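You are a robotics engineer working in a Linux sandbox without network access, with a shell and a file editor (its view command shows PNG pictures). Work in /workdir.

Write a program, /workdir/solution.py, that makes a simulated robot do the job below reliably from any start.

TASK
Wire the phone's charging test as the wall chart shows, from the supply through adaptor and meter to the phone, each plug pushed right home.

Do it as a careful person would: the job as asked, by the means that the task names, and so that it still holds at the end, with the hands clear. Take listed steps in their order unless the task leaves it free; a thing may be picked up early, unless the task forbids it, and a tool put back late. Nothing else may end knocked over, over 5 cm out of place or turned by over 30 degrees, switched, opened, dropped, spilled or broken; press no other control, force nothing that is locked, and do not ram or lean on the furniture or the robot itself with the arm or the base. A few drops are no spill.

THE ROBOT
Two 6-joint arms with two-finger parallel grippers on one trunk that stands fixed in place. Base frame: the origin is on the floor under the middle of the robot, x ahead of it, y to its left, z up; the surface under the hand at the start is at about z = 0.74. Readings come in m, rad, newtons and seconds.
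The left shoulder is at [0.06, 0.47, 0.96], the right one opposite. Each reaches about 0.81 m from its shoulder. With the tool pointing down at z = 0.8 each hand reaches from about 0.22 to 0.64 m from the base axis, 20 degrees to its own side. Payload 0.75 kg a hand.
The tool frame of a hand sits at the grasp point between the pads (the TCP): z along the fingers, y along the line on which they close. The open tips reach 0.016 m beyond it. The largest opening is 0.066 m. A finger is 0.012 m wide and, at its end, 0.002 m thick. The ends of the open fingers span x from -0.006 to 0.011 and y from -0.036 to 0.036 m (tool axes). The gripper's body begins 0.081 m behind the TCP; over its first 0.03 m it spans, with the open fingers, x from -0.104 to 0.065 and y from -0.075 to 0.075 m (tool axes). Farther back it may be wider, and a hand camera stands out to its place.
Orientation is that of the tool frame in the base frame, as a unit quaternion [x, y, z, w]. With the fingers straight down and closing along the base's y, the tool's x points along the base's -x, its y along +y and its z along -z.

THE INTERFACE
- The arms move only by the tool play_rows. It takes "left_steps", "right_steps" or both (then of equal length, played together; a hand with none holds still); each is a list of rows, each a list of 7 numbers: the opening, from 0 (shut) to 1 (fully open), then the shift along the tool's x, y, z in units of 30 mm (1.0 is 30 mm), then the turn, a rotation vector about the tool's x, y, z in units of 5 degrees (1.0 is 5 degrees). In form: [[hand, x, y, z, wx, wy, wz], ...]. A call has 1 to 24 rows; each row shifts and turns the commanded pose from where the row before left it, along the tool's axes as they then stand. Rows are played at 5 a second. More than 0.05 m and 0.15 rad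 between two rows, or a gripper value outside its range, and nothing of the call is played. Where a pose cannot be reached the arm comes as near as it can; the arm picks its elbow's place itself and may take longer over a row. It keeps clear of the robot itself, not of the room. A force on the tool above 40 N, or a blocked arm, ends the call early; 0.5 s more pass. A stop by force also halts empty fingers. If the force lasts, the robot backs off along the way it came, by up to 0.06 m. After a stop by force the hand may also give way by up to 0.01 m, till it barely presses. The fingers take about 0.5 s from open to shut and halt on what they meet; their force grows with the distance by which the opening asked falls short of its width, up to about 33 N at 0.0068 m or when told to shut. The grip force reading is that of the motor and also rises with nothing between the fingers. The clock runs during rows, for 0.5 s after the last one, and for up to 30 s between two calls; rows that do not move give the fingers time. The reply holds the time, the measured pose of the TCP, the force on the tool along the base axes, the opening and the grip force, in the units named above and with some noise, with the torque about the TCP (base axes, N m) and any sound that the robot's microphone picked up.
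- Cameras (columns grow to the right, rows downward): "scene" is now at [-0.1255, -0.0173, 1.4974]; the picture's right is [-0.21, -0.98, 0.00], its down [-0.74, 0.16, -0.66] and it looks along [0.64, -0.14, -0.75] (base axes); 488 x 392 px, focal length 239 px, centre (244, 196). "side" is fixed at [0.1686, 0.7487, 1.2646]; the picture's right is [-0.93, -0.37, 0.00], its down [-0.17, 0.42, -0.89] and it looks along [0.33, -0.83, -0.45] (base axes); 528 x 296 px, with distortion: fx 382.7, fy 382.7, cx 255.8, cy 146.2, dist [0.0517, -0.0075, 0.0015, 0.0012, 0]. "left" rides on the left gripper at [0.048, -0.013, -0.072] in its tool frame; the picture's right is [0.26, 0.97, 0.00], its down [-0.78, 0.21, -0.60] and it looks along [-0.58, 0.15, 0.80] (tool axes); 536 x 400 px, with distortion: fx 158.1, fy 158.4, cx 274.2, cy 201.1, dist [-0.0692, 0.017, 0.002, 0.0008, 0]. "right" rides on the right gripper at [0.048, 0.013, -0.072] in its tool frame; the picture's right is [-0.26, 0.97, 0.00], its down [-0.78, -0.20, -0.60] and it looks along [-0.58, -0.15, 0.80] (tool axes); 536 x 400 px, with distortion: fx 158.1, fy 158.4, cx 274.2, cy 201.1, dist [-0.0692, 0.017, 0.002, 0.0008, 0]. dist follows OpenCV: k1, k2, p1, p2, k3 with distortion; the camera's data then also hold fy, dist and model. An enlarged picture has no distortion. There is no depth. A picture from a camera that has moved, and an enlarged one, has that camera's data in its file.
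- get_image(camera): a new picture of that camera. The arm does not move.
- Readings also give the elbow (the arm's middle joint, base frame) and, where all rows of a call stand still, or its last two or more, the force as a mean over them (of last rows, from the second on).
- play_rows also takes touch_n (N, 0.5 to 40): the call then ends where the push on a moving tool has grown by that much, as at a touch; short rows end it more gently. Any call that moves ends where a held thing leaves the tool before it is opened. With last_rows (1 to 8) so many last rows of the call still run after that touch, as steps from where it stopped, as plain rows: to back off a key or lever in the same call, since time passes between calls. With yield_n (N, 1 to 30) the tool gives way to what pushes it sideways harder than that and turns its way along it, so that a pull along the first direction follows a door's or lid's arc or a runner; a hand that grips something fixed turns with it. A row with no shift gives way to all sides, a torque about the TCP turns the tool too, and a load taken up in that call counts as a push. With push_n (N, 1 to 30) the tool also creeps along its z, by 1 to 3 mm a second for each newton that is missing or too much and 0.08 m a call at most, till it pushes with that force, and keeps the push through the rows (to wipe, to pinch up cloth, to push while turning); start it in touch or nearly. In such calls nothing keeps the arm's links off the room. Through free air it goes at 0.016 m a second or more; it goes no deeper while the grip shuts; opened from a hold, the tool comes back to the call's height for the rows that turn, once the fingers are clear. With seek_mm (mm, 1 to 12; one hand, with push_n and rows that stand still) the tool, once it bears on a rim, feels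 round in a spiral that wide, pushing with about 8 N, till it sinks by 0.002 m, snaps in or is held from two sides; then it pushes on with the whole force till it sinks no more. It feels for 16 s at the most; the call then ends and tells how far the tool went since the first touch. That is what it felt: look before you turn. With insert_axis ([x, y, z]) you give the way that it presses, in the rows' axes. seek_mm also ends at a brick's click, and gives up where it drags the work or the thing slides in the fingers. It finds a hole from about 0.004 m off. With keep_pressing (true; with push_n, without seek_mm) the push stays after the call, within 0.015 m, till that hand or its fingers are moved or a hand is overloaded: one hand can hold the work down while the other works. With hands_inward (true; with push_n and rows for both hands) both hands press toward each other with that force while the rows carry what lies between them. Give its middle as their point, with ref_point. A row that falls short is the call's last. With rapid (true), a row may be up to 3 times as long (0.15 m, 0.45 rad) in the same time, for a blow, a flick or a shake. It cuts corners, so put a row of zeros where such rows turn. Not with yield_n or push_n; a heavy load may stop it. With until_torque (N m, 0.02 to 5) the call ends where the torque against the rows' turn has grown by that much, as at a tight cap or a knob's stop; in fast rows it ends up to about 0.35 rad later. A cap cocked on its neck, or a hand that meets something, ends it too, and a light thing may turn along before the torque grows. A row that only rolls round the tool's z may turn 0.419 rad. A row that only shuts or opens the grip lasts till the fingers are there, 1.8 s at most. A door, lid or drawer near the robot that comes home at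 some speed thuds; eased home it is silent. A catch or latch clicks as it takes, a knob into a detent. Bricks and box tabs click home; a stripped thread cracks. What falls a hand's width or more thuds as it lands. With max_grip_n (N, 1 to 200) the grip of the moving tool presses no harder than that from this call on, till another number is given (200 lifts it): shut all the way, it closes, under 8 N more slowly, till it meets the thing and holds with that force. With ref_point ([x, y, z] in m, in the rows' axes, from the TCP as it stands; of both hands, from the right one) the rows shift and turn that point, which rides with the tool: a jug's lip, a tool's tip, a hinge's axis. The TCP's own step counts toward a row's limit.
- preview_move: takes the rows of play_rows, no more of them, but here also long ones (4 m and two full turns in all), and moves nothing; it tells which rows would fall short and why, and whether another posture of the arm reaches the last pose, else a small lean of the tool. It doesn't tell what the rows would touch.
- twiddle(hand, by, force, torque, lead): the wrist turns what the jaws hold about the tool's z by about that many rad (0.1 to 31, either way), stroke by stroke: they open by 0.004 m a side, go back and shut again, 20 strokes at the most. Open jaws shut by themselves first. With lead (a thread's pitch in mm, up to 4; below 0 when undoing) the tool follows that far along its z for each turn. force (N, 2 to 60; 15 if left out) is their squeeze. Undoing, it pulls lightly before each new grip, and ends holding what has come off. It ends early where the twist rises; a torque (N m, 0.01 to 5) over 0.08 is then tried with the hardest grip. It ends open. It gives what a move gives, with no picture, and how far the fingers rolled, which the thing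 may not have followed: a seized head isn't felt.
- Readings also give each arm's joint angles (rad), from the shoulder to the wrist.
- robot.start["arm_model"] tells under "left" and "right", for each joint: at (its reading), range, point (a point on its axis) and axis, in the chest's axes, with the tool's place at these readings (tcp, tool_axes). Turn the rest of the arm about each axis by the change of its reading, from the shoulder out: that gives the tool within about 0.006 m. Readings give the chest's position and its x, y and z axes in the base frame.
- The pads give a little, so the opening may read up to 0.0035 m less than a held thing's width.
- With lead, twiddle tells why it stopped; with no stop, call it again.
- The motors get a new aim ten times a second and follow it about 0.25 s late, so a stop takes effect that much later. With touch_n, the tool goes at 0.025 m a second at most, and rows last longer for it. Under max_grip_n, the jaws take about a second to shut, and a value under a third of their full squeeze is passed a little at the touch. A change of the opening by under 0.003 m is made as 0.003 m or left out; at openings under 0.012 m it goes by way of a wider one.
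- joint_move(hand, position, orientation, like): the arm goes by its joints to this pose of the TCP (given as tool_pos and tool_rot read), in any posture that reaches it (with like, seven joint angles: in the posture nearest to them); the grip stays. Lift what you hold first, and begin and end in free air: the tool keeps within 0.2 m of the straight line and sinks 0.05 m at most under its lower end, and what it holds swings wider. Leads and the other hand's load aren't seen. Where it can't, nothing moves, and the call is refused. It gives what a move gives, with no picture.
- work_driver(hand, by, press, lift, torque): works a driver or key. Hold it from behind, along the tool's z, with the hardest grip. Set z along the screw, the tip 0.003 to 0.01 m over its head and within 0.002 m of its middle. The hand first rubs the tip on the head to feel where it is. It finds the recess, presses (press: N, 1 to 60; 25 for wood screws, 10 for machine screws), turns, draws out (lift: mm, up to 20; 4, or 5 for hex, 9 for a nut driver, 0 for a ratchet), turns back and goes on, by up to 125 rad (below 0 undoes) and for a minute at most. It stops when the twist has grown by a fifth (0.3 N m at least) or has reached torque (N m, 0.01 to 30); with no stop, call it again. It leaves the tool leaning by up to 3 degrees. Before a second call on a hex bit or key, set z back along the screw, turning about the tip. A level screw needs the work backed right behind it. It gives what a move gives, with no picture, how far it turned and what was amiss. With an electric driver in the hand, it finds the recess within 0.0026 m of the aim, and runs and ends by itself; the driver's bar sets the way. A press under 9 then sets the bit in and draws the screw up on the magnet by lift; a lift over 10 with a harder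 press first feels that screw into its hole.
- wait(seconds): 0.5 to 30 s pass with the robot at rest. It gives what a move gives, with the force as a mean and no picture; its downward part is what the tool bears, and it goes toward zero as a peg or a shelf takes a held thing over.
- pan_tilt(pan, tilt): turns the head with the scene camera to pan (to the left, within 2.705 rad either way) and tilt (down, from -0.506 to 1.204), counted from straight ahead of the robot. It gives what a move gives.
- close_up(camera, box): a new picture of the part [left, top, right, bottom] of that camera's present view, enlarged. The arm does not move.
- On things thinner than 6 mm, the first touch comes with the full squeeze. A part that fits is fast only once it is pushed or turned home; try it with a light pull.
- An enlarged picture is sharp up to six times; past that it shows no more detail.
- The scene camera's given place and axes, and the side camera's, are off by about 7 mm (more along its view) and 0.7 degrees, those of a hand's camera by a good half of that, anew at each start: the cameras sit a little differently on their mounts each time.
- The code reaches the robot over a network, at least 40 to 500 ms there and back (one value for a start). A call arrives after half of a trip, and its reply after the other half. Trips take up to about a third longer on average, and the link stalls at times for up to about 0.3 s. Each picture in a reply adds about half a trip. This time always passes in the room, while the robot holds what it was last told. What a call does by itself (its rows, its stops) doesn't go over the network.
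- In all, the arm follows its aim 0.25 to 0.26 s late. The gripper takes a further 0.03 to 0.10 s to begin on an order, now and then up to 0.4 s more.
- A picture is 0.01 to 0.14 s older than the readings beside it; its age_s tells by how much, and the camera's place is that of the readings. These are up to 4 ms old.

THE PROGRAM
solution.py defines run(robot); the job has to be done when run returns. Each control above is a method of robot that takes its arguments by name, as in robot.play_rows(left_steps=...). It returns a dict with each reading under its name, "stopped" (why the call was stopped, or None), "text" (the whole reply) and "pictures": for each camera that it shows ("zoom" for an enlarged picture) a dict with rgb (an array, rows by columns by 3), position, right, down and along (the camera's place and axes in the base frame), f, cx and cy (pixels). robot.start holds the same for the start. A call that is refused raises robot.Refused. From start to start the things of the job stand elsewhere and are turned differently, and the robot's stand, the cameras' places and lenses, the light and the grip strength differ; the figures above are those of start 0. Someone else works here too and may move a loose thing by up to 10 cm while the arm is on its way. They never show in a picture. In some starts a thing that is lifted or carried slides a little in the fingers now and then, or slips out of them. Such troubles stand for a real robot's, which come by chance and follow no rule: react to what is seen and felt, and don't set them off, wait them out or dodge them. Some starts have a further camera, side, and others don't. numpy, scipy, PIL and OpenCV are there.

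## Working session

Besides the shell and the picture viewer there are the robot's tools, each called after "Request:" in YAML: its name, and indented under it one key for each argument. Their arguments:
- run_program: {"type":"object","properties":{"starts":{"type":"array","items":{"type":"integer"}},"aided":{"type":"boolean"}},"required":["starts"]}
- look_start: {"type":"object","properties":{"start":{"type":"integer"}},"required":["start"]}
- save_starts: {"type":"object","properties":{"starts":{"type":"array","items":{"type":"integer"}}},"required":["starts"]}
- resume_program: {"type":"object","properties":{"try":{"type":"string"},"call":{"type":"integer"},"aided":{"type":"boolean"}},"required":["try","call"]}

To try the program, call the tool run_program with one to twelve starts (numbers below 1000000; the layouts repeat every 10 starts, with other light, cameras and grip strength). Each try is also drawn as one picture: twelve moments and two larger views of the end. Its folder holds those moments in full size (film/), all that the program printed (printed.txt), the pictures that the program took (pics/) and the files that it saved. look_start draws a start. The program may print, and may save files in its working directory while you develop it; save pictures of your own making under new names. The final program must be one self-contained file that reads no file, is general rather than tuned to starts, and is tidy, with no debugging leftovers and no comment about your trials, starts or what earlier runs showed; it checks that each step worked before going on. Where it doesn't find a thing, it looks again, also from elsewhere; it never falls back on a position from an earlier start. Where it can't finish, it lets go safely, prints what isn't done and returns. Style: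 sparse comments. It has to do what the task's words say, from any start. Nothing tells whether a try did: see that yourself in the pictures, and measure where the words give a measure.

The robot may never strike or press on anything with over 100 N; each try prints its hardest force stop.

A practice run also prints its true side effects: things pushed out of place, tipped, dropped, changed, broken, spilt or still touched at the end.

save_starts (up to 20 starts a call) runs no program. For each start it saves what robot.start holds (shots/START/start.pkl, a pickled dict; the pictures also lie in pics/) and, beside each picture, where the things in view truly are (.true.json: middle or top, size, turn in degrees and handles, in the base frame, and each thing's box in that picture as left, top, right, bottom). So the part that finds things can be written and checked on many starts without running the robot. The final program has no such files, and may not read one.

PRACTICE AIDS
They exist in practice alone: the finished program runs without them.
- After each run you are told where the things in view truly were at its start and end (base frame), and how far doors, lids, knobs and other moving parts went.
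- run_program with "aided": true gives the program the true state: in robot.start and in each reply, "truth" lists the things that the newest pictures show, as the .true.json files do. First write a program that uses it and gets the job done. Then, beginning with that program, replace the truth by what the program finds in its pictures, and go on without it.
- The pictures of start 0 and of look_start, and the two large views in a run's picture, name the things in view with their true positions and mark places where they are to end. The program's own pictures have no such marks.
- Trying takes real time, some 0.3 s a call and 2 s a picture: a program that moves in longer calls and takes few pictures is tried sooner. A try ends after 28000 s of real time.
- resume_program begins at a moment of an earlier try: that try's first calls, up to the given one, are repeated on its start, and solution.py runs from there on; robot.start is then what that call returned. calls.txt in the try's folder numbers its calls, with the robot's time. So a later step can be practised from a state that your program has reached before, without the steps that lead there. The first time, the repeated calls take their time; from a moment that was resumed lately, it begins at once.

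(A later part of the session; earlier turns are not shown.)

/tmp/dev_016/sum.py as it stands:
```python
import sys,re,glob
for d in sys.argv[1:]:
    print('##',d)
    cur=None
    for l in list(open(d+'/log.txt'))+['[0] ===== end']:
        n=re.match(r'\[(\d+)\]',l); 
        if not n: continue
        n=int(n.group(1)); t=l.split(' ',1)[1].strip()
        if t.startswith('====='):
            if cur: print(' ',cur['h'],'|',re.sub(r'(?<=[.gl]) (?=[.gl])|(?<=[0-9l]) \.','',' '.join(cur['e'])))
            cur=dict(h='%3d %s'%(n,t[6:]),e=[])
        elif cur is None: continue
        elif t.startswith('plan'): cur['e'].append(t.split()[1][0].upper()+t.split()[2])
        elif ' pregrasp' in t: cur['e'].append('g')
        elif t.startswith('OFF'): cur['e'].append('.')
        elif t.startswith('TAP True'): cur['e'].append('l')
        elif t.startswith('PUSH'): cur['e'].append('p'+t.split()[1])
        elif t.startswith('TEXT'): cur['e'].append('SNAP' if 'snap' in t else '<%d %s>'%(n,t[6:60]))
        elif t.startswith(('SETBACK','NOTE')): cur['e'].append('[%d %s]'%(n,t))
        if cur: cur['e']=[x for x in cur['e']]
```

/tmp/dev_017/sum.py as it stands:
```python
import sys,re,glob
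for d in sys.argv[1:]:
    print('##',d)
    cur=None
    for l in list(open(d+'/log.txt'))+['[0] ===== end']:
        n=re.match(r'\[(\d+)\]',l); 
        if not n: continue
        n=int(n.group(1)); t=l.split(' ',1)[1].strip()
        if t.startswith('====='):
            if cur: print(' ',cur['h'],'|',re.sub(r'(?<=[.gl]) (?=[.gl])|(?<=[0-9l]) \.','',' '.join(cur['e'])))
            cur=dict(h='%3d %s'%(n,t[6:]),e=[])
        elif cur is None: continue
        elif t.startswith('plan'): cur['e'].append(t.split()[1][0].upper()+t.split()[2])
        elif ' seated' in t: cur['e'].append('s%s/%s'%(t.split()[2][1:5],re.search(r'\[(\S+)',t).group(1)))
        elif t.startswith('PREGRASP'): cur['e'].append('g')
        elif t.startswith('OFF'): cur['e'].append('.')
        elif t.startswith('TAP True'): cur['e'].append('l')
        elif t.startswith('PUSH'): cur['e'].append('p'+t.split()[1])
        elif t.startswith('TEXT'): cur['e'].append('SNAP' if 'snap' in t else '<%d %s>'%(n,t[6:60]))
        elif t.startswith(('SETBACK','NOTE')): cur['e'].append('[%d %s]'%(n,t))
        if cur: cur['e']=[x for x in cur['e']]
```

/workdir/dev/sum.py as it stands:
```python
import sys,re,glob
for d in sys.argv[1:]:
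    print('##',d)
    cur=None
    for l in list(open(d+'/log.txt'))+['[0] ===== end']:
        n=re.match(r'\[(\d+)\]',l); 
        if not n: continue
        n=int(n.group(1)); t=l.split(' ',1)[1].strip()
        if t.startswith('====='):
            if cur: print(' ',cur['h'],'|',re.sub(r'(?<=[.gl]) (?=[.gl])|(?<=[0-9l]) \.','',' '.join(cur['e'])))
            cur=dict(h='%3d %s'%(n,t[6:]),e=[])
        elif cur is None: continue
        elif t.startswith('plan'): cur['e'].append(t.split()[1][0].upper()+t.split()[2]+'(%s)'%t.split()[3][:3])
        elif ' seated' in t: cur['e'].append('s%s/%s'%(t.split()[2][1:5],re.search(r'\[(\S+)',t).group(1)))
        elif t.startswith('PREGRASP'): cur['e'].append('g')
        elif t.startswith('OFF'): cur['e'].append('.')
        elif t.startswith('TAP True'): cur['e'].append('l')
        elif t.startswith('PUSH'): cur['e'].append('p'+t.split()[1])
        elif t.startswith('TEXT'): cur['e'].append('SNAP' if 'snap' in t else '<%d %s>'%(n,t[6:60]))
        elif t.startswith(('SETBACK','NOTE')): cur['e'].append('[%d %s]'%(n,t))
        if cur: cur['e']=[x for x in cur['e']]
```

Request:
run_program:
  starts: [14,15,17,19]

```text
start 14: the program ran to its end; ended at 500 s after 330 calls; force stops 0; side effects: none; picture: runs/020_start14/film.png
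truly, at the start (base frame, m): black lead middle [0.281, 0.27, 0.743]; black test plug middle [0.402, 0.275, 0.745], turned -106.0 degrees; black test plug middle [0.38, 0.199, 0.746], turned -106.0 degrees; red lead middle [0.383, 0.18, 0.743]; red test plug middle [0.494, 0.244, 0.745], turned -110.0 degrees; red test plug middle [0.466, 0.168, 0.745], turned -110.0 degrees; white lead middle [0.327, -0.006, 0.742]; white wide plug middle [0.44, -0.042, 0.744], turned -127.0 degrees; white narrow plug middle [0.391, -0.105, 0.744], turned -127.0 degrees; green lead middle [0.326, -0.286, 0.742]; green wide plug middle [0.441, -0.256, 0.744], turned -95.0 degrees; green narrow plug middle [0.433, -0.336, 0.744], turned -95.0 degrees
truly, at the end (base frame, m): black lead middle [0.421, 0.183, 0.763]; black test plug middle [0.519, 0.292, 0.782], turned -90.0 degrees; black test plug middle [0.519, 0.13, 0.782], turned -90.0 degrees; red lead middle [0.423, 0.144, 0.76]; red test plug middle [0.519, 0.243, 0.782], turned -90.0 degrees; red test plug middle [0.519, 0.083, 0.782], turned -91.0 degrees; white lead middle [0.41, -0.027, 0.762]; white wide plug middle [0.518, 0.028, 0.782], turned -90.0 degrees; white narrow plug middle [0.517, -0.088, 0.782], turned -90.0 degrees; green lead middle [0.411, -0.213, 0.761]; green wide plug middle [0.518, -0.147, 0.782], turned -90.0 degrees; green narrow plug middle [0.517, -0.283, 0.782], turned -89.0 degrees
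All eight plugs are home.

start 15: the program ran to its end; ended at 586 s after 372 calls; force stops 0; side effects: none; picture: runs/020_start15/film.png
truly, at the start (base frame, m): black lead middle [0.254, 0.143, 0.743]; black test plug middle [0.375, 0.16, 0.745], turned -101.0 degrees; black test plug middle [0.359, 0.081, 0.745], turned -101.0 degrees; red lead middle [0.343, 0.041, 0.744]; red test plug middle [0.459, 0.067, 0.745], turned -94.0 degrees; red test plug middle [0.453, -0.013, 0.745], turned -94.0 degrees; white lead middle [0.338, -0.167, 0.743]; white wide plug middle [0.414, -0.075, 0.744], turned -60.0 degrees; white narrow plug middle [0.451, -0.145, 0.744], turned -60.0 degrees; green lead middle [0.386, -0.232, 0.743]; green wide plug middle [0.505, -0.232, 0.744], turned -110.0 degrees; green narrow plug middle [0.477, -0.307, 0.744], turned -110.0 degrees
truly, at the end (base frame, m): black lead middle [0.411, 0.213, 0.761]; black test plug middle [0.519, 0.293, 0.782], turned -90.0 degrees; black test plug middle [0.519, 0.13, 0.782], turned -90.0 degrees; red lead middle [0.411, 0.167, 0.763]; red test plug middle [0.519, 0.243, 0.782], turned -90.0 degrees; red test plug middle [0.519, 0.083, 0.782], turned -90.0 degrees; white lead middle [0.415, -0.052, 0.761]; white wide plug middle [0.517, 0.027, 0.782], turned -90.0 degrees; white narrow plug middle [0.517, -0.088, 0.782], turned -90.0 degrees; green lead middle [0.419, -0.185, 0.763]; green wide plug middle [0.518, -0.148, 0.782], turned -90.0 degrees; green narrow plug middle [0.517, -0.282, 0.782], turned -90.0 degrees
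All eight plugs are home.

start 17: the program ran to its end; ended at 537 s after 373 calls; force stops 0; side effects: none; picture: runs/020_start17/film.png
truly, at the start (base frame, m): black lead middle [0.257, 0.297, 0.743]; black test plug middle [0.358, 0.365, 0.745], turned -75.0 degrees; black test plug middle [0.378, 0.288, 0.745], turned -75.0 degrees; red lead middle [0.361, 0.116, 0.743]; red test plug middle [0.467, 0.176, 0.745], turned -79.0 degrees; red test plug middle [0.482, 0.098, 0.745], turned -79.0 degrees; white lead middle [0.281, 0.061, 0.743]; white wide plug middle [0.392, 0.103, 0.745], turned -89.0 degrees; white narrow plug middle [0.393, 0.023, 0.744], turned -89.0 degrees; green lead middle [0.353, -0.055, 0.742]; green wide plug middle [0.472, -0.061, 0.744], turned -113.0 degrees; green narrow plug middle [0.44, -0.134, 0.744], turned -113.0 degrees
truly, at the end (base frame, m): black lead middle [0.411, 0.312, 0.761]; black test plug middle [0.519, 0.393, 0.782], turned -90.0 degrees; black test plug middle [0.519, 0.229, 0.782], turned -90.0 degrees; red lead middle [0.411, 0.263, 0.761]; red test plug middle [0.519, 0.342, 0.782], turned -90.0 degrees; red test plug middle [0.519, 0.182, 0.782], turned -90.0 degrees; white lead middle [0.41, 0.073, 0.761]; white wide plug middle [0.517, 0.128, 0.782], turned -90.0 degrees; white narrow plug middle [0.517, 0.013, 0.782], turned -90.0 degrees; green lead middle [0.411, -0.113, 0.761]; green wide plug middle [0.518, -0.048, 0.782], turned -90.0 degrees; green narrow plug middle [0.517, -0.182, 0.782], turned -90.0 degrees
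All eight plugs are home.

start 19: the program ran to its end; ended at 501 s after 330 calls; force stops 0; side effects: none; picture: runs/020_start19/film.png
truly, at the start (base frame, m): black lead middle [0.293, 0.303, 0.743]; black test plug middle [0.387, 0.381, 0.745], turned -70.0 degrees; black test plug middle [0.415, 0.305, 0.745], turned -70.0 degrees; red lead middle [0.335, 0.111, 0.743]; red test plug middle [0.43, 0.188, 0.745], turned -70.0 degrees; red test plug middle [0.457, 0.112, 0.745], turned -70.0 degrees; white lead middle [0.265, -0.002, 0.742]; white wide plug middle [0.375, 0.041, 0.744], turned -89.0 degrees; white narrow plug middle [0.376, -0.039, 0.744], turned -89.0 degrees; green lead middle [0.341, -0.038, 0.743]; green wide plug middle [0.46, -0.034, 0.744], turned -107.0 degrees; green narrow plug middle [0.435, -0.11, 0.744], turned -107.0 degrees; purple lens cloth middle [0.543, 0.59, 0.754], its own corners [[0.569, 0.624, 0.741], [0.53, 0.704, 0.741], [0.405, 0.6, 0.757], [0.523, 0.539, 0.741]], 44% lying open; pink polishing cloth middle [0.34, 0.656, 0.758], its own corners [[0.343, 0.575, 0.741], [0.279, 0.669, 0.741], [0.308, 0.767, 0.752], [0.385, 0.603, 0.741]], 38% lying open
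truly, at the end (base frame, m): black lead middle [0.411, 0.313, 0.761]; black test plug middle [0.519, 0.393, 0.782], turned -90.0 degrees; black test plug middle [0.519, 0.23, 0.782], turned -90.0 degrees; red lead middle [0.41, 0.264, 0.762]; red test plug middle [0.519, 0.342, 0.782], turned -90.0 degrees; red test plug middle [0.519, 0.182, 0.782], turned -90.0 degrees; white lead middle [0.414, 0.046, 0.762]; white wide plug middle [0.517, 0.128, 0.782], turned -90.0 degrees; white narrow plug middle [0.517, 0.013, 0.782], turned -89.0 degrees; green lead middle [0.418, -0.086, 0.763]; green wide plug middle [0.517, -0.048, 0.782], turned -90.0 degrees; green narrow plug middle [0.517, -0.183, 0.782], turned -90.0 degrees; pink polishing cloth middle [0.34, 0.656, 0.758], its own corners [[0.343, 0.575, 0.741], [0.279, 0.669, 0.741], [0.308, 0.767, 0.752], [0.385, 0.603, 0.741]], 38% lying open
All eight plugs are home.
```

```bash
cd /workdir; mkdir -p /tmp/dev_020; cp dev/p*_*.py /tmp/dev_020/; python3 dev/sum.py runs/020* | cut -c1-230
```

```text
## runs/020_start14
   16 black test supply - | L45/0(0.4) gg....l. p8 p11 p14 SNAP p17 s0.86/1.10
   57 black test adaptor - | L40/0(0.4) g....l. p8 p11 SNAP p14 s0.81/1.22
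   94 red test supply + | L40/15(0.3) gg....l. p8 p11 p14 SNAP p17 s0.78/0.579
  135 red test adaptor + | L40/0(0.5) gg....l. p8 p11 SNAP p14 s0.82/1.40
  174 white wide adaptor OUT | L40/0(1.0) g....l. p8 SNAP p11 s0.94/0.395
  209 white narrow meter IN | R40/0(0.5) g....l. p8 p11 SNAP p14 s0.89/0.101
  246 green wide meter OUT | R40/0(0.2) g....l. p8 p11 p14 p17 p20 p23 s0.93/-0.101
  289 green narrow phone IN | R40/0(0.3) g....l. p8 SNAP p11 s0.82/0.539
  322 check | s0.84/0.760 s0.79/1.27 s0.77/0.630 s0.83/1.48 s0.94/0.286 s0.89/0.071 s0.94/-0.053 s0.82/0.546
## runs/020_start15
   16 black test supply - | L45/0(0.3) gg....l. p8 p11 p14 SNAP p17 s0.81/1.24
   57 black test adaptor - | L40/0(0.7) g....l. p8 p11 p14 p17 p20 p23 s0.80/0.767
  102 red test supply + | L40/0(0.3) gg....l. p8 p11 p14 SNAP p17 s0.79/1.42
  143 red test adaptor + | L35/15(0.8) g....l. p8 p11 p14 p17 p20 p23 s0.82/1.18
  186 white wide adaptor OUT | R50/0(2.4) g....l.l. p8 p11 SNAP p14 s0.91/-0.036
  225 white narrow meter IN | R40/0(0.5) g....l. p8 p11 p14 SNAP p17 s0.81/0.192
  264 green wide meter OUT | R40/30(0.8) g....l.l. p8 p11 SNAP p14 s0.92/0.238
  303 green narrow phone IN | R40/0(0.3) gg....l.l.l.l.l.l.l.l. p8 p11 p14l.l. p8 SNAP p11 s0.79/0.776
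  364 check | s0.83/1.26 s0.78/0.90 s0.77/1.34 s0.84/1.17 s0.93/-0.005 s0.82/0.117 s0.9/0.132 s0.79/0.572
## runs/020_start17
   16 black test supply - | L45/0(0.4) gg....l. p8 p11 p14 p17 SNAP p20 s0.84/0.98
   58 black test adaptor - | L40/0(0.5) gg....l. p8 p11 p14 SNAP p17 s0.79/0.80
  100 red test supply + | L50/0(0.6) g....l. p8 p11 p14 SNAP p17 s0.78/0.89
  139 red test adaptor + | L40/0(0.3) gg....l. p8 p11 SNAP p14 s0.78/1.14
  178 white wide adaptor OUT | L40/0(0.3) gg....l. p8l. p8 p11 SNAP p14 s0.92/-0.078
  222 white narrow meter IN | L40/0(1.4) g....l.l. p8 p11 SNAP p14 s0.84/0.116
  261 green wide meter OUT | R40/0(0.8) gg....l. p8 p11 SNAP p14 s0.93/-0.073
  300 green narrow phone IN | R40/0(0.2) gg....l.l. p8l.l.l.l.l.l.l.l.l.l.l.l. p8 SNAP p11 s0.85/0.782
  365 check | s0.79/0.687 s0.78/1.06 s0.77/0.81 s0.78/1.27 s0.92/-0.056 s0.84/0.102 s0.93/-0.212 s0.84/0.800
## runs/020_start19
   16 black test supply - | L45/0(0.4) g....l. p8 p11 p14 SNAP p17 s0.86/1.23
   54 black test adaptor - | L40/0(0.3) g....l. p8 p11 p14 SNAP p17 s0.83/1.64
   93 red test supply + | L45/0(0.5) g....l. p8 p11 p14 SNAP p17 s0.84/1.32
  132 red test adaptor + | L45/0(0.5) g....l. p8 p11 p14 SNAP p17 s0.79/1.76
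  172 white wide adaptor OUT | L40/0(0.3) g....l. p8 p11 SNAP p14 s0.93/0.127
  209 white narrow meter IN | L40/0(1.2) g....l. p8 p11 p14 SNAP p17 s0.91/-0.565
  248 green wide meter OUT | R40/15(1.1) g....l. p8 p11 SNAP p14 s0.94/0.095
  285 green narrow phone IN | R40/0(0.3) g....l. p8 p11 SNAP p14 s0.79/1.09
  322 check | s0.84/0.93 s0.83/1.43 s0.83/1.02 s0.80/1.73 s0.93/0.213 s0.92/-0.410 s0.94/-0.051 s0.79/1.16
```

View /workdir/runs/020_start14/film.png

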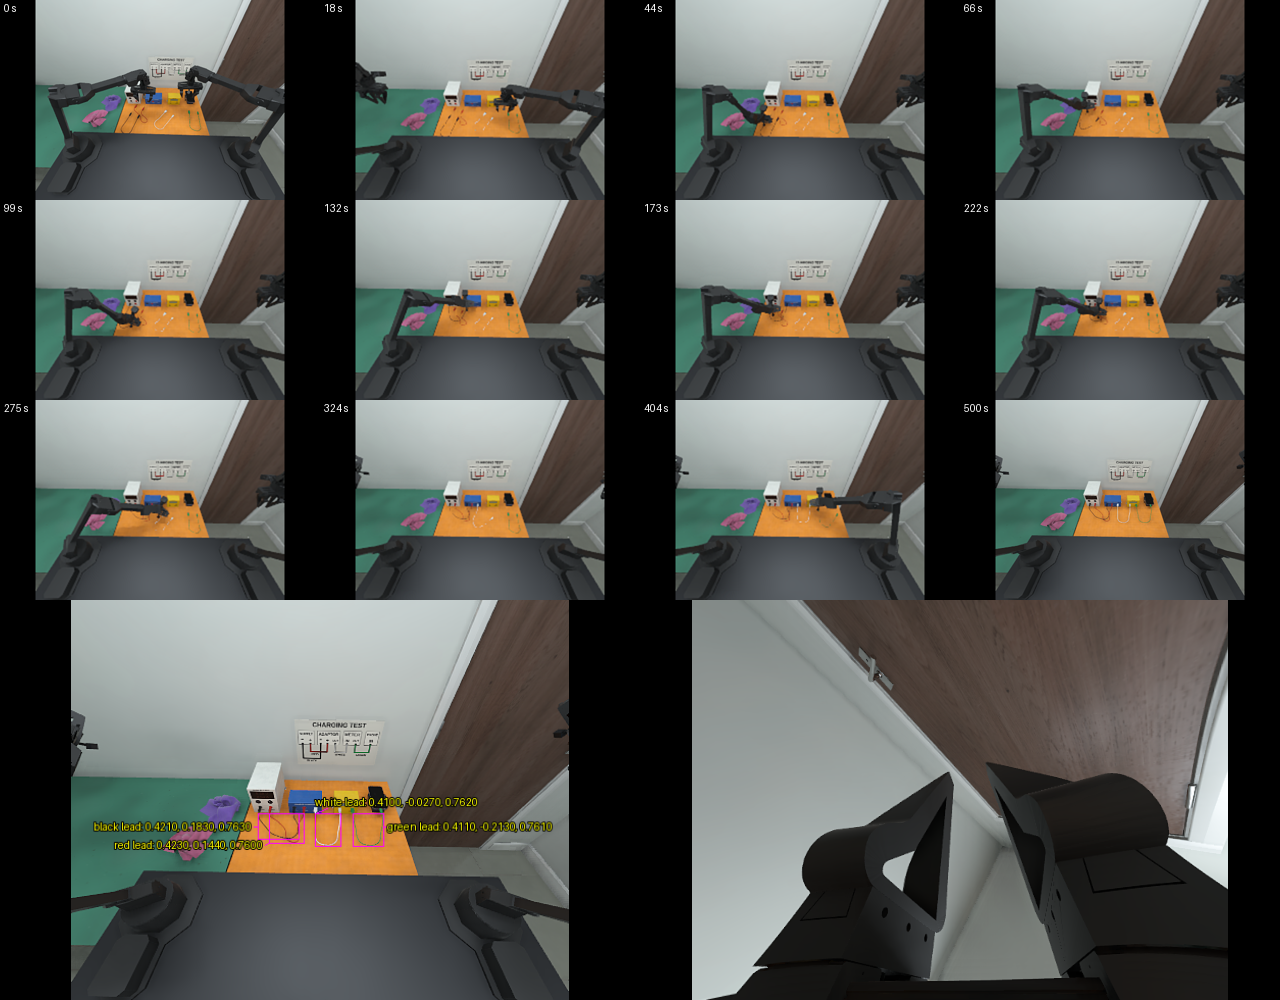

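```bash
cd /workdir; cat dev/show.sh; dev/show.sh runs/020_start17 300 365 'OFF|TAP|PUSH|device|held' 150
```

```text
#!/bin/bash
awk -v a=$2 -v b=$3 '{n=substr($1,2)+0} n>=a&&n<=b' runs/$1/log.txt | grep -E "${4:-OFF|PUSH|plan|gap}" | cut -c1-${5:-150}awk: fatal: cannot open file `runs/runs/020_start17/log.txt' for reading: No such file or directory
```

Request:
run_program:
  starts: [20,21,22,23,16,18]

```text
start 20: the program ran to its end; ended at 1050 s after 708 calls; force stops 0; side effects: none; picture: runs/021_start20/film.png
truly, at the start (base frame, m): black lead middle [0.261, 0.118, 0.744]; black test plug middle [0.349, 0.213, 0.745], turned -56.0 degrees; black test plug middle [0.375, 0.131, 0.745], turned -60.0 degrees; red lead middle [0.298, 0.026, 0.744]; red test plug middle [0.423, 0.025, 0.745], turned -107.0 degrees; red test plug middle [0.391, -0.05, 0.745], turned -112.0 degrees; white lead middle [0.33, -0.081, 0.742]; white wide plug middle [0.448, -0.078, 0.744], turned -108.0 degrees; white narrow plug middle [0.423, -0.153, 0.744], turned -108.0 degrees; green lead middle [0.263, -0.268, 0.742]; green wide plug middle [0.367, -0.212, 0.744], turned -82.0 degrees; green narrow plug middle [0.378, -0.292, 0.744], turned -82.0 degrees
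truly, at the end (base frame, m): black lead middle [0.362, 0.151, 0.762]; black test plug middle [0.469, 0.242, 0.782], turned -90.0 degrees; black test plug middle [0.469, 0.08, 0.782], turned -90.0 degrees; red lead middle [0.363, 0.128, 0.762]; red test plug middle [0.469, 0.193, 0.782], turned -90.0 degrees; red test plug middle [0.469, 0.033, 0.782], turned -90.0 degrees; white lead middle [0.36, -0.078, 0.761]; white wide plug middle [0.468, -0.023, 0.782], turned -90.0 degrees; white narrow plug middle [0.467, -0.138, 0.782], turned -90.0 degrees; green lead middle [0.361, -0.263, 0.761]; green wide plug middle [0.468, -0.198, 0.782], turned -90.0 degrees; green narrow plug middle [0.467, -0.332, 0.782], turned -90.0 degrees
black test plug into supply -: the plug does not go in
black test plug into supply -: the plug does not go in
All eight plugs are home.

start 21: the program ran to its end; ended at 740 s after 415 calls; force stops 0; side effects: none; picture: runs/021_start21/film.png
truly, at the start (base frame, m): black lead middle [0.273, 0.124, 0.743]; black test plug middle [0.392, 0.148, 0.745], turned -98.0 degrees; black test plug middle [0.381, 0.069, 0.745], turned -98.0 degrees; red lead middle [0.361, -0.029, 0.743]; red test plug middle [0.464, 0.036, 0.745], turned -76.0 degrees; red test plug middle [0.483, -0.041, 0.745], turned -76.0 degrees; white lead middle [0.325, -0.245, 0.742]; white wide plug middle [0.424, -0.179, 0.744], turned -76.0 degrees; white narrow plug middle [0.443, -0.257, 0.744], turned -76.0 degrees; green lead middle [0.322, -0.383, 0.742]; green wide plug middle [0.43, -0.335, 0.744], turned -85.0 degrees; green narrow plug middle [0.436, -0.414, 0.744], turned -85.0 degrees; purple lens cloth middle [0.543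, 0.39, 0.754], its own corners [[0.569, 0.424, 0.741], [0.53, 0.504, 0.741], [0.405, 0.4, 0.757], [0.523, 0.339, 0.741]], 44% lying open
truly, at the end (base frame, m): black lead middle [0.437, 0.077, 0.766]; black test plug middle [0.519, 0.192, 0.782], turned -90.0 degrees; black test plug middle [0.518, 0.03, 0.782], turned -90.0 degrees; red lead middle [0.417, 0.059, 0.772]; red test plug middle [0.519, -0.017, 0.782], turned -51.0 degrees; red test plug middle [0.519, 0.142, 0.782], turned -90.0 degrees; white lead middle [0.41, -0.127, 0.761]; white wide plug middle [0.517, -0.073, 0.782], turned -90.0 degrees; white narrow plug middle [0.517, -0.187, 0.782], turned -90.0 degrees; green lead middle [0.411, -0.313, 0.761]; green wide plug middle [0.518, -0.248, 0.782], turned -90.0 degrees; green narrow plug middle [0.517, -0.382, 0.782], turned -90.0 degrees
red test plug into adaptor +: the plug has shifted too far in the fingers
All eight plugs are home.

start 22: the program ran to its end; ended at 704 s after 394 calls; force stops 1, the hardest at 40 N; side effects: none; picture: runs/021_start22/film.png
truly, at the start (base frame, m): black lead middle [0.317, 0.26, 0.743]; black test plug middle [0.417, 0.329, 0.745], turned -74.0 degrees; black test plug middle [0.437, 0.252, 0.745], turned -77.0 degrees; red lead middle [0.319, 0.166, 0.744]; red test plug middle [0.441, 0.178, 0.745], turned -102.0 degrees; red test plug middle [0.42, 0.1, 0.745], turned -108.0 degrees; white lead middle [0.371, 0.062, 0.742]; white wide plug middle [0.489, 0.074, 0.744], turned -103.0 degrees; white narrow plug middle [0.468, -0.003, 0.744], turned -104.0 degrees; green lead middle [0.38, -0.149, 0.742]; green wide plug middle [0.486, -0.098, 0.744], turned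 -84.0 degrees; green narrow plug middle [0.494, -0.177, 0.744], turned -84.0 degrees; purple lens cloth middle [0.543, 0.59, 0.754], its own corners [[0.569, 0.624, 0.741], [0.53, 0.704, 0.741], [0.405, 0.6, 0.757], [0.523, 0.539, 0.741]], 44% lying open; pink polishing cloth middle [0.34, 0.656, 0.758], its own corners [[0.343, 0.575, 0.741], [0.279, 0.669, 0.741], [0.308, 0.767, 0.752], [0.385, 0.603, 0.741]], 38% lying open
truly, at the end (base frame, m): black lead middle [0.411, 0.313, 0.761]; black test plug middle [0.519, 0.392, 0.782], turned -90.0 degrees; black test plug middle [0.519, 0.23, 0.782], turned -91.0 degrees; red lead middle [0.411, 0.264, 0.762]; red test plug middle [0.519, 0.342, 0.782], turned -90.0 degrees; red test plug middle [0.519, 0.183, 0.782], turned -90.0 degrees; white lead middle [0.41, 0.074, 0.762]; white wide plug middle [0.518, 0.128, 0.782], turned -90.0 degrees; white narrow plug middle [0.517, 0.013, 0.782], turned -90.0 degrees; green lead middle [0.411, -0.113, 0.761]; green wide plug middle [0.518, -0.048, 0.782], turned -90.0 degrees; green narrow plug middle [0.517, -0.183, 0.782], turned -90.0 degrees
white wide plug into adaptor OUT: the plug has shifted too far in the fingers
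All eight plugs are home.

start 23: the program ran to its end; ended at 1109 s after 534 calls; force stops 0; side effects: none; picture: runs/021_start23/film.png
truly, at the start (base frame, m): black lead middle [0.251, 0.127, 0.743]; black test plug middle [0.329, 0.22, 0.745], turned -59.0 degrees; black test plug middle [0.37, 0.151, 0.745], turned -59.0 degrees; red lead middle [0.341, 0.048, 0.744]; red test plug middle [0.443, 0.116, 0.745], turned -75.0 degrees; red test plug middle [0.463, 0.039, 0.745], turned -75.0 degrees; white lead middle [0.27, -0.028, 0.743]; white wide plug middle [0.388, -0.023, 0.745], turned -107.0 degrees; white narrow plug middle [0.364, -0.099, 0.744], turned -108.0 degrees; green lead middle [0.365, -0.315, 0.742]; green wide plug middle [0.473, -0.266, 0.744], turned -86.0 degrees; green narrow plug middle [0.478, -0.346, 0.744], turned -86.0 degrees; purple lens cloth middle [0.543, 0.49, 0.754], its own corners [[0.569, 0.524, 0.741], [0.53, 0.604, 0.741], [0.405, 0.5, 0.757], [0.523, 0.439, 0.741]], 44% lying open; pink polishing cloth middle [0.34, 0.556, 0.758], its own corners [[0.343, 0.475, 0.741], [0.279, 0.569, 0.741], [0.308, 0.667, 0.752], [0.385, 0.503, 0.741]], 38% lying open
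truly, at the end (base frame, m): black lead middle [0.411, 0.213, 0.761]; black test plug middle [0.519, 0.293, 0.782], turned -90.0 degrees; black test plug middle [0.519, 0.13, 0.782], turned -90.0 degrees; red lead middle [0.419, 0.133, 0.764]; red test plug middle [0.519, 0.242, 0.782], turned -90.0 degrees; red test plug middle [0.518, 0.083, 0.782], turned -90.0 degrees; white lead middle [0.433, 0.0, 0.765]; white wide plug middle [0.467, -0.009, 0.748], turned -32.0 degrees; white narrow plug middle [0.517, -0.088, 0.782], turned -90.0 degrees; green lead middle [0.411, -0.212, 0.762]; green wide plug middle [0.518, -0.147, 0.782], turned -90.0 degrees; green narrow plug middle [0.517, -0.282, 0.782], turned -90.0 degrees; pink polishing cloth middle [0.34, 0.556, 0.758], its own corners [[0.343, 0.475, 0.741], [0.279, 0.569, 0.741], [0.308, 0.667, 0.752], [0.385, 0.503, 0.741]], 38% lying open
the left hand met something
white wide plug into adaptor OUT: out of the left hand's reach
white wide plug into adaptor OUT: the right hand met something
white wide plug into adaptor OUT: the fingers have not closed on the wide plug
white wide plug into adaptor OUT: the wide plug is not where it was
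white wide plug into adaptor OUT: the wide plug is not where it was
white wide plug into adaptor OUT: the wide plug is not where it was
white wide plug into adaptor OUT: the wide plug is not where it was
white wide plug into adaptor OUT: the wide plug is not where it was
white wide plug into adaptor OUT: the wide plug is not where it was
Not done: white wide plug into adaptor OUT

start 16: the program ran to its end; ended at 840 s after 529 calls; force stops 0; side effects: none; picture: runs/021_start16/film.png
truly, at the start (base frame, m): black lead middle [0.28, 0.224, 0.743]; black test plug middle [0.354, 0.321, 0.745], turned -56.0 degrees; black test plug middle [0.399, 0.254, 0.745], turned -56.0 degrees; red lead middle [0.292, 0.093, 0.743]; red test plug middle [0.363, 0.191, 0.745], turned -54.0 degrees; red test plug middle [0.41, 0.126, 0.745], turned -58.0 degrees; white lead middle [0.296, -0.015, 0.742]; white wide plug middle [0.377, 0.062, 0.744], turned -63.0 degrees; white narrow plug middle [0.415, 0.005, 0.744], turned -67.0 degrees; green lead middle [0.255, -0.158, 0.742]; green wide plug middle [0.372, -0.182, 0.744], turned -122.0 degrees; green narrow plug middle [0.329, -0.25, 0.744], turned -122.0 degrees; purple lens cloth middle [0.493, 0.54, 0.754], its own corners [[0.519, 0.574, 0.741], [0.48, 0.654, 0.741], [0.355, 0.55, 0.757], [0.472, 0.489, 0.741]], 44% lying open; pink polishing cloth middle [0.289, 0.606, 0.758], its own corners [[0.293, 0.526, 0.741], [0.229, 0.62, 0.741], [0.258, 0.717, 0.752], [0.335, 0.553, 0.741]], 38% lying open
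truly, at the end (base frame, m): black lead middle [0.382, 0.264, 0.763]; black test plug middle [0.468, 0.18, 0.782], turned -90.0 degrees; black test plug middle [0.469, 0.343, 0.782], turned -90.0 degrees; red lead middle [0.359, 0.214, 0.761]; red test plug middle [0.468, 0.293, 0.782], turned -90.0 degrees; red test plug middle [0.468, 0.133, 0.782], turned -90.0 degrees; white lead middle [0.359, 0.024, 0.76]; white wide plug middle [0.466, 0.078, 0.781], turned -91.0 degrees; white narrow plug middle [0.467, -0.038, 0.782], turned -90.0 degrees; green lead middle [0.36, -0.166, 0.764]; green wide plug middle [0.467, -0.098, 0.782], turned -88.0 degrees; green narrow plug middle [0.467, -0.233, 0.782], turned -90.0 degrees
black test plug into supply -: the test plug is not where it was
black test plug into supply -: the plug does not go in
green narrow plug into phone IN: the plug has shifted too far in the fingers
All eight plugs are home.

start 18: the program ran to its end; ended at 608 s after 325 calls; force stops 0; side effects: none; picture: runs/021_start18/film.png
truly, at the start (base frame, m): black lead middle [0.255, 0.072, 0.743]; black test plug middle [0.37, 0.114, 0.745], turned -89.0 degrees; black test plug middle [0.371, 0.034, 0.745], turned -89.0 degrees; red lead middle [0.3, -0.109, 0.743]; red test plug middle [0.389, -0.027, 0.745], turned -64.0 degrees; red test plug middle [0.423, -0.102, 0.746], turned -75.0 degrees; white lead middle [0.29, -0.137, 0.743]; white wide plug middle [0.407, -0.165, 0.744], turned -124.0 degrees; white narrow plug middle [0.36, -0.23, 0.744], turned -123.0 degrees; green lead middle [0.39, -0.458, 0.742]; green wide plug middle [0.474, -0.375, 0.744], turned -65.0 degrees; green narrow plug middle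 [0.507, -0.448, 0.744], turned -65.0 degrees
truly, at the end (base frame, m): black lead middle [0.411, 0.113, 0.761]; black test plug middle [0.519, 0.193, 0.782], turned -90.0 degrees; black test plug middle [0.519, 0.03, 0.782], turned -90.0 degrees; red lead middle [0.413, 0.049, 0.761]; red test plug middle [0.519, 0.143, 0.782], turned -90.0 degrees; red test plug middle [0.519, -0.017, 0.782], turned -90.0 degrees; white lead middle [0.422, -0.094, 0.763]; white wide plug middle [0.517, -0.073, 0.782], turned -90.0 degrees; white narrow plug middle [0.517, -0.187, 0.782], turned -90.0 degrees; green lead middle [0.411, -0.313, 0.762]; green wide plug middle [0.518, -0.247, 0.782], turned -90.0 degrees; green narrow plug middle [0.516, -0.382, 0.782], turned -89.0 degrees
All eight plugs are home.
```

```bash
cd /workdir; python3 dev/sum.py runs/021* | cut -c1-260
```

```text
## runs/021_start16
   16 black test supply - | L45/30(1.3) [25 SETBACK the test plug is not where it was]
   25 black test supply - | s0.39/2.17 L45/0(0.5) g....l.l. p8l. p8l. p8l. p8l. p8l.l.l. p8l. p8l. p8l. p8l. p8l. p8l. p8l.l.l. p8l.l. p8l.l. [145 SETBACK the plug does not go in]
  145 black test supply - | s0.45/2.09 L45/0(0.2) g....l. p8 p11 p14 p17 SNAP p20 s0.83/0.627
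  187 black test adaptor - | L40/0(0.6) gg....l. p8 p11 p14 SNAP p17 s0.82/-1.37
  228 red test supply + | L40/0(0.3) g....l. p8 p11 SNAP p14 s0.90/-1.10
  265 red test adaptor + | L40/15(0.3) g....l. p8 p11 p14 SNAP p17 s0.88/-1.37
  304 white wide adaptor OUT | L40/0(0.5) g....l. p8l. p8 p11 SNAP p14 s0.90/-2.13
  346 white narrow meter IN | R40/0(0.7) g....l. p8 p11 p14 SNAP p17 s0.83/0.109
  385 green wide meter OUT | R40/0(0.2) g....l. p8 SNAP p11 s0.92/-0.559
  420 green narrow phone IN | R40/0(0.2) g....l. p8l. p8l.l.l.l.l.l.l. p8 p11 [481 SETBACK the plug has shifted too far in the fingers]
  481 green narrow phone IN | s0.63/1.24 R35/0(0.1) g....l. p8 p11 p14 SNAP p17 s0.82/0.84
  521 check | s0.81/0.300 s0.80/-1.03 s0.92/-1.25 s0.86/-1.29 s0.90/-1.97 s0.85/0.096 s0.91/-0.80 s0.82/0.83
## runs/021_start18
   16 black test supply - | L40/0(0.2) gg....l. p8 p11 SNAP p14 s0.78/1.25
   55 black test adaptor - | L40/15(1.2) g....l. p8 p11 p14 SNAP p17 s0.83/-0.079
   94 red test supply + | L40/-15(1.1) g....l. p8 p11 p14 SNAP p17 s0.80/1.45
  133 red test adaptor + | R40/0(1) g....l. p8 p11 SNAP p14 s0.80/0.678
  170 white wide adaptor OUT | R35/15(1.2) g....l.l. p8 p11 SNAP p14 s0.94/-0.606
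  209 white narrow meter IN | R40/0(0.4) g....l. p8 p11 p14 SNAP p17 s0.85/0.015
  248 green wide meter OUT | R40/0(0.5) g....l. p8 SNAP p11 s0.82/0.342
  283 green narrow phone IN | R50/0(0.4) g....l. p8 SNAP p11 s0.83/0.089
  317 check | s0.76/1.05 s0.85/0.436 s0.77/1.47 s0.82/0.781 s0.94/-0.514 s0.86/0.012 s0.85/0.194 s0.83/0.026
## runs/021_start20
   16 black test supply - | L40/0(0.2) gg....l.l.l. p8l. p8 p11l. p8 p11 p14 p17 p20l.l. p8l. p8l. p8l.l.l.l.l.l.l. p8l.l.l. p8l.l. p8l. [132 SETBACK the plug does not go in]
  132 black test supply - | s0.34/1.79 L35/0(0.1) gg....l.l.l.l.l. p8 p11 p14 p17 p20l. p8 p11 p14 p17 p20l. p8 p11 p14 p17 p20l.l.l. p8 p11 p14 p17 p20l.l.l.l. p8 p11 p14 p17 p20l. p8l. p8 p11l. p8l.l. p8l. p8l.l. [284 SETBACK the plug does not go in]
  284 black test supply - | s0.35/1.81 L45/0(0.1) g....l. p8 p11 p14 SNAP p17 s0.81/0.95
  324 black test adaptor - | L40/0(0.3) gg....l. p8 p11 SNAP p14 s0.83/0.156
  363 red test supply + | L40/30(0.9) g....l. p8 p11 SNAP p14 s0.81/1.21
  400 red test adaptor + | Rshift-white-cord(1) g
  424 red test adaptor + | s0.37/1.28 Lshift-red-cord(1.2) ggg
  451 red test adaptor + | s0.39/1.27 L45/0(0.5) g....l.l.l. p8l.l. p8 p11 p14 p17 p20 SNAP p23 s0.87/1.10
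  506 white wide adaptor OUT | R40/0(0.5) g....l. p8 p11 p14 p17 p20 <542 stopped in row 3 (right hand): the arm was blocked; th> p23 s0.93/0.184
  549 white narrow meter IN | R40/0(0.1) gg....l.l. p8 p11 SNAP p14 s0.85/0.142
  590 green wide meter OUT | R40/0(0.2) gg....l. p8 p11 SNAP p14 s0.87/0.133
  629 green narrow phone IN | R40/0(0.2) gg....l. p8l.l.l.l. p8l.l.l.l. p8 p11 p14 p17 p20 <690 heard: pop)> l. p8 SNAP p11 s0.79/0.86
  700 check | s0.78/0.527 s0.86/0.92 s0.81/0.90 s0.88/1.22 s0.93/0.062 s0.85/0.132 s0.87/0.126 s0.78/0.94
## runs/021_start21
   16 black test supply - | L40/0(0.2) g....l. p8 p11 p14 SNAP p17 s0.81/1.32
   55 black test adaptor - | L40/15(1.0) g....l. p8 p11 SNAP p14 s0.83/0.549
   92 red test supply + | L40/-30(1.3) g....l. p8 p11 p14 p17 SNAP p20 s0.82/1.47
  133 red test adaptor + | Lshift-black-cord(2.2) g
  156 red test adaptor + | s0.37/2.09 R40/15(1.5) gggg.. [190 SETBACK the plug has shifted too far in the fingers]
  190 red test adaptor + | s0.36/2.14 Lshift-red-cord(0.8) g
  213 red test adaptor + | s0.35/2.08 R45/15(1.8) ggg....l. p8 p11 p14 SNAP p17 s0.85/2.00
  257 white wide adaptor OUT | R40/0(0.6) gg....l. p8 p11 SNAP p14 s0.94/0.339
  296 white narrow meter IN | R40/0(0.1) g....l.l. p8 SNAP p11 s0.82/-0.270
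  333 green wide meter OUT | R40/0(0.3) gg....l. p8 p11 SNAP p14 s0.85/-0.319
  372 green narrow phone IN | R45/0(0.4) gg....l. p8 SNAP p11 s0.81/1.60
  407 check | s0.77/0.99 s0.82/0.333 s0.80/1.25 s0.86/1.93 s0.94/0.418 s0.83/-0.390 s0.85/-0.493 s0.82/1.51
## runs/021_start22
   16 black test supply - | L45/0(0.4) gg....l. p8 p11 p14 p17 p20l. p8 p11 p14 p17 SNAP p20 s0.85/1.04
   71 black test adaptor - | L40/0(0.3) g....l. p8 p11 p14 SNAP p17 s0.76/0.714
  110 red test supply + | L45/0(0.3) g....l. p8 p11 SNAP p14 s0.83/1.22
  146 red test adaptor + | L45/15(0.6) gg....l. p8 p11 SNAP p14 s0.79/1.93
  185 white wide adaptor OUT | L40/0(0.3) g....l. p8 p11 p14 p17 <219 stopped in row 3 (left hand): the force on the tool pa> p20 [229 SETBACK the plug has shifted too far in the fingers]
  229 white wide adaptor OUT | s0.34/-1.79 L35/0(0.2) g....l. p8 p11 SNAP p14 s0.93/0.643
  267 white narrow meter IN | L40/0(1.2) g....l. p8 p11 SNAP p14 s0.91/0.091
  304 green wide meter OUT | R40/0(0.5) g....l. p8 p11 SNAP p14 s0.94/-0.047
  341 green narrow phone IN | R40/0(0.1) g....l.l.l.l.l.l. p8 SNAP p11 s0.83/1.24
  386 check | s0.82/0.755 s0.76/0.83 s0.81/1.03 s0.80/1.88 s0.93/0.705 s0.91/-0.241 s0.94/0.024 s0.84/1.21
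## runs/021_start23
   16 black test supply - | L30/-15(0.7) ggg....l. p8 p11 p14 SNAP p17 s0.82/0.337
   58 black test adaptor - | L40/0(0.5) gg....l. p8 p11 SNAP p14 s0.79/-0.480
   98 red test supply + | L40/0(0.3) gg....l. p8 p11 SNAP p14 s0.83/1.26
  137 red test adaptor + | L40/0(0.4) gg....l. p8 p11 p14 SNAP p17 s0.83/1.15
  178 white wide adaptor OUT | Lshift-red-cord(1.2) gg
  203 white wide adaptor OUT | s0.34/-2.01 Lshift-white-cord(1.9) g <227 stopped in row 6 (left hand): the held thingleft the >
  230 white wide adaptor OUT | s0.36/-2.04 Lshift-white-wide(2.3) [248 SETBACK out of the left hand's reach]
  248 white wide adaptor OUT | s0.36/-2.16 Lshift-white-cord(0.5) gg
  282 white wide adaptor OUT | s0.36/-2.18 Rshift-white-wide(2.5) gg <299 stopped in row 16 (right hand): the held thingleft th> [303 SETBACK the right hand met something]
  303 white wide adaptor OUT | s0.34/-2.07 Rshift-white-wide(4.2) gg [322 SETBACK the fingers have not closed on the wide plug]
  322 white wide adaptor OUT | s0.37/-0.716 Rshift-white-wide(5.8) [336 SETBACK the wide plug is not where it was]
  336 white wide adaptor OUT | s0.32/-0.625 Rshift-white-wide(6.8) [350 SETBACK the wide plug is not where it was]
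  350 white wide adaptor OUT | s0.35/-2.12 Rshift-white-wide(7.4) [364 SETBACK the wide plug is not where it was]
  364 white wide adaptor OUT | s0.35/-2.08 Rshift-white-wide(8.8) [378 SETBACK the wide plug is not where it was]
  378 white wide adaptor OUT | s0.33/-2.16 Rshift-white-wide(9.8) [392 SETBACK the wide plug is not where it was]
  392 white wide adaptor OUT | s0.33/-2.19 Rshift-white-wide(10.) [406 SETBACK the wide plug is not where it was]
  406 white narrow meter IN | R35/15(1.1) gg....l. p8 p11 SNAP p14 s0.89/0.214
  445 green wide meter OUT | R40/0(0.3) gg....l. p8 p11 p14 p17 p20 p23 s0.92/0.079
  490 green narrow phone IN | R40/0(0.2) gg....l. p8 SNAP p11 s0.84/0.92
  527 check | s0.84/0.540 s0.79/0.327 s0.80/0.86 s0.92/-1.62 s0.90/0.164 s0.93/0.100 s0.84/0.92
```

```bash
cd /workdir; dev/show.sh 021_start16 25 110 'OFF|TAP|PUSH|gap' 130 | head -90
```

```text
[38] gap 10 [0.10 -0.90 -0.40]
[42] OFF [-40.2 -5.1 72.3] [0.65 1.19 0.49] [0.3 -1.6 -5.1]
[45] OFF [-13.1 1.1 2.6] [0.24 -2.17 0.66] [-5.2 2.0 3.4]
[46] TAP False [0.200 0.200]
[47] OFF [-4.2 -1.0 0.3] [-0.006 0.681 0.416] [-5.1 2.2 2.4]
[48] TAP False [0.200 0.200]
[49] OFF [-2.85 -0.45 0.75] [-0.132 -0.051 -0.085] [-6.0 2.5 2.9]
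[50] TAP True [0.200 0.200]
[51] OFF [0.46 -0.52 -1.12] [-0.144 0.199 0.082] [-15.0 1.6 8.3]
[52] TAP True [0.200 0.200]
[53] OFF [0.378 0.489 -0.359] [-0.062 -0.163 -0.061] [-12.9 1.2 5.2]
[54] PUSH 8
[55] OFF [0.381 0.635 -0.193] [0.583 -0.106 0.542] [-21.1 4.9 7.0]
[57] TAP True [0.200 0.600]
[58] OFF [0.33 0.02 0.88] [0.256 -0.773 -0.220] [-13.1 4.1 5.6]
[59] PUSH 8
[60] OFF [0.210 -0.214 -0.140] [0.219 -0.059 -0.095] [-19.7 3.5 6.7]
[62] TAP True [0.600 0.400]
[63] OFF [0.191 0.515 0.267] [-0.482 0.152 0.503] [-13.3 1.5 7.1]
[64] PUSH 8
[65] OFF [0.275 0.507 0.155] [0.284 0.158 0.125] [-20.4 4.0 7.4]
[67] TAP True [-0.600 0.200]
[68] OFF [0.41 -0.82 -0.14] [-0.036 -0.016 -0.050] [-14.4 4.4 6.5]
[69] PUSH 8
[70] OFF [0.264 -0.744 -0.331] [0.509 0.379 -0.076] [-22.8 4.0 8.0]
[72] TAP True [0.600 0.800]
[73] OFF [0.257 0.299 0.603] [0.321 -0.070 -0.154] [-11.3 1.9 4.7]
[74] PUSH 8
[75] OFF [0.319 0.383 0.656] [0.265 0.078 0.253] [-20.3 5.2 6.7]
[77] TAP True [-0.600 0.600]
[78] OFF [3.38 -1.31 3.43] [0.302 -0.025 0.024] [-6.9 2.3 2.4]
[79] TAP True [-0.600 0.600]
[80] OFF [0.37 0.10 -0.85] [0.001 0.500 0.058] [-13.1 2.1 6.8]
[81] TAP True [-0.600 0.800]
[82] OFF [0.467 -0.350 0.708] [-0.111 -0.337 0.252] [-12.4 3.7 5.6]
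[83] PUSH 8
[84] OFF [0.439 -0.505 0.507] [0.677 0.194 0.181] [-19.8 3.1 6.9]
[86] TAP True [1.20 0.20]
[87] OFF [0.32 1.42 -0.20] [0.062 -0.085 0.062] [-9.6 2.8 5.0]
[88] PUSH 8
[89] OFF [0.34 1.24 -0.34] [0.316 0.218 0.141] [-23.0 4.8 8.2]
[91] TAP True [1.00 1.00]
[92] OFF [0.27 1.53 1.02] [-0.466 0.024 0.440] [-12.9 1.4 6.6]
[93] PUSH 8
[94] OFF [0.32 1.10 -1.05] [0.12 1.01 0.71] [-20.9 4.3 10.8]
[96] TAP True [0.40 1.40]
[97] OFF [0.36 0.70 0.80] [0.325 -0.279 -0.198] [-12.7 1.0 4.0]
[98] PUSH 8
[99] OFF [0.411 0.450 -0.580] [0.593 -0.559 0.109] [-21.6 5.6 8.1]
[101] TAP True [-1.00 0.40]
[102] OFF [0.45 -1.20 0.81] [0.095 -0.005 -0.111] [-11.8 2.2 5.6]
[103] PUSH 8
[104] OFF [0.49 -1.07 0.89] [0.421 -0.217 0.090] [-17.3 3.1 6.4]
[106] TAP True [0.800 -0.800]
[107] OFF [0.30 0.13 -1.01] [0.270 -0.016 -0.423] [-12.2 3.2 2.2]
[108] PUSH 8
[109] OFF [0.30 0.14 -1.21] [0.443 0.410 0.154] [-16.4 3.7 4.9]
```

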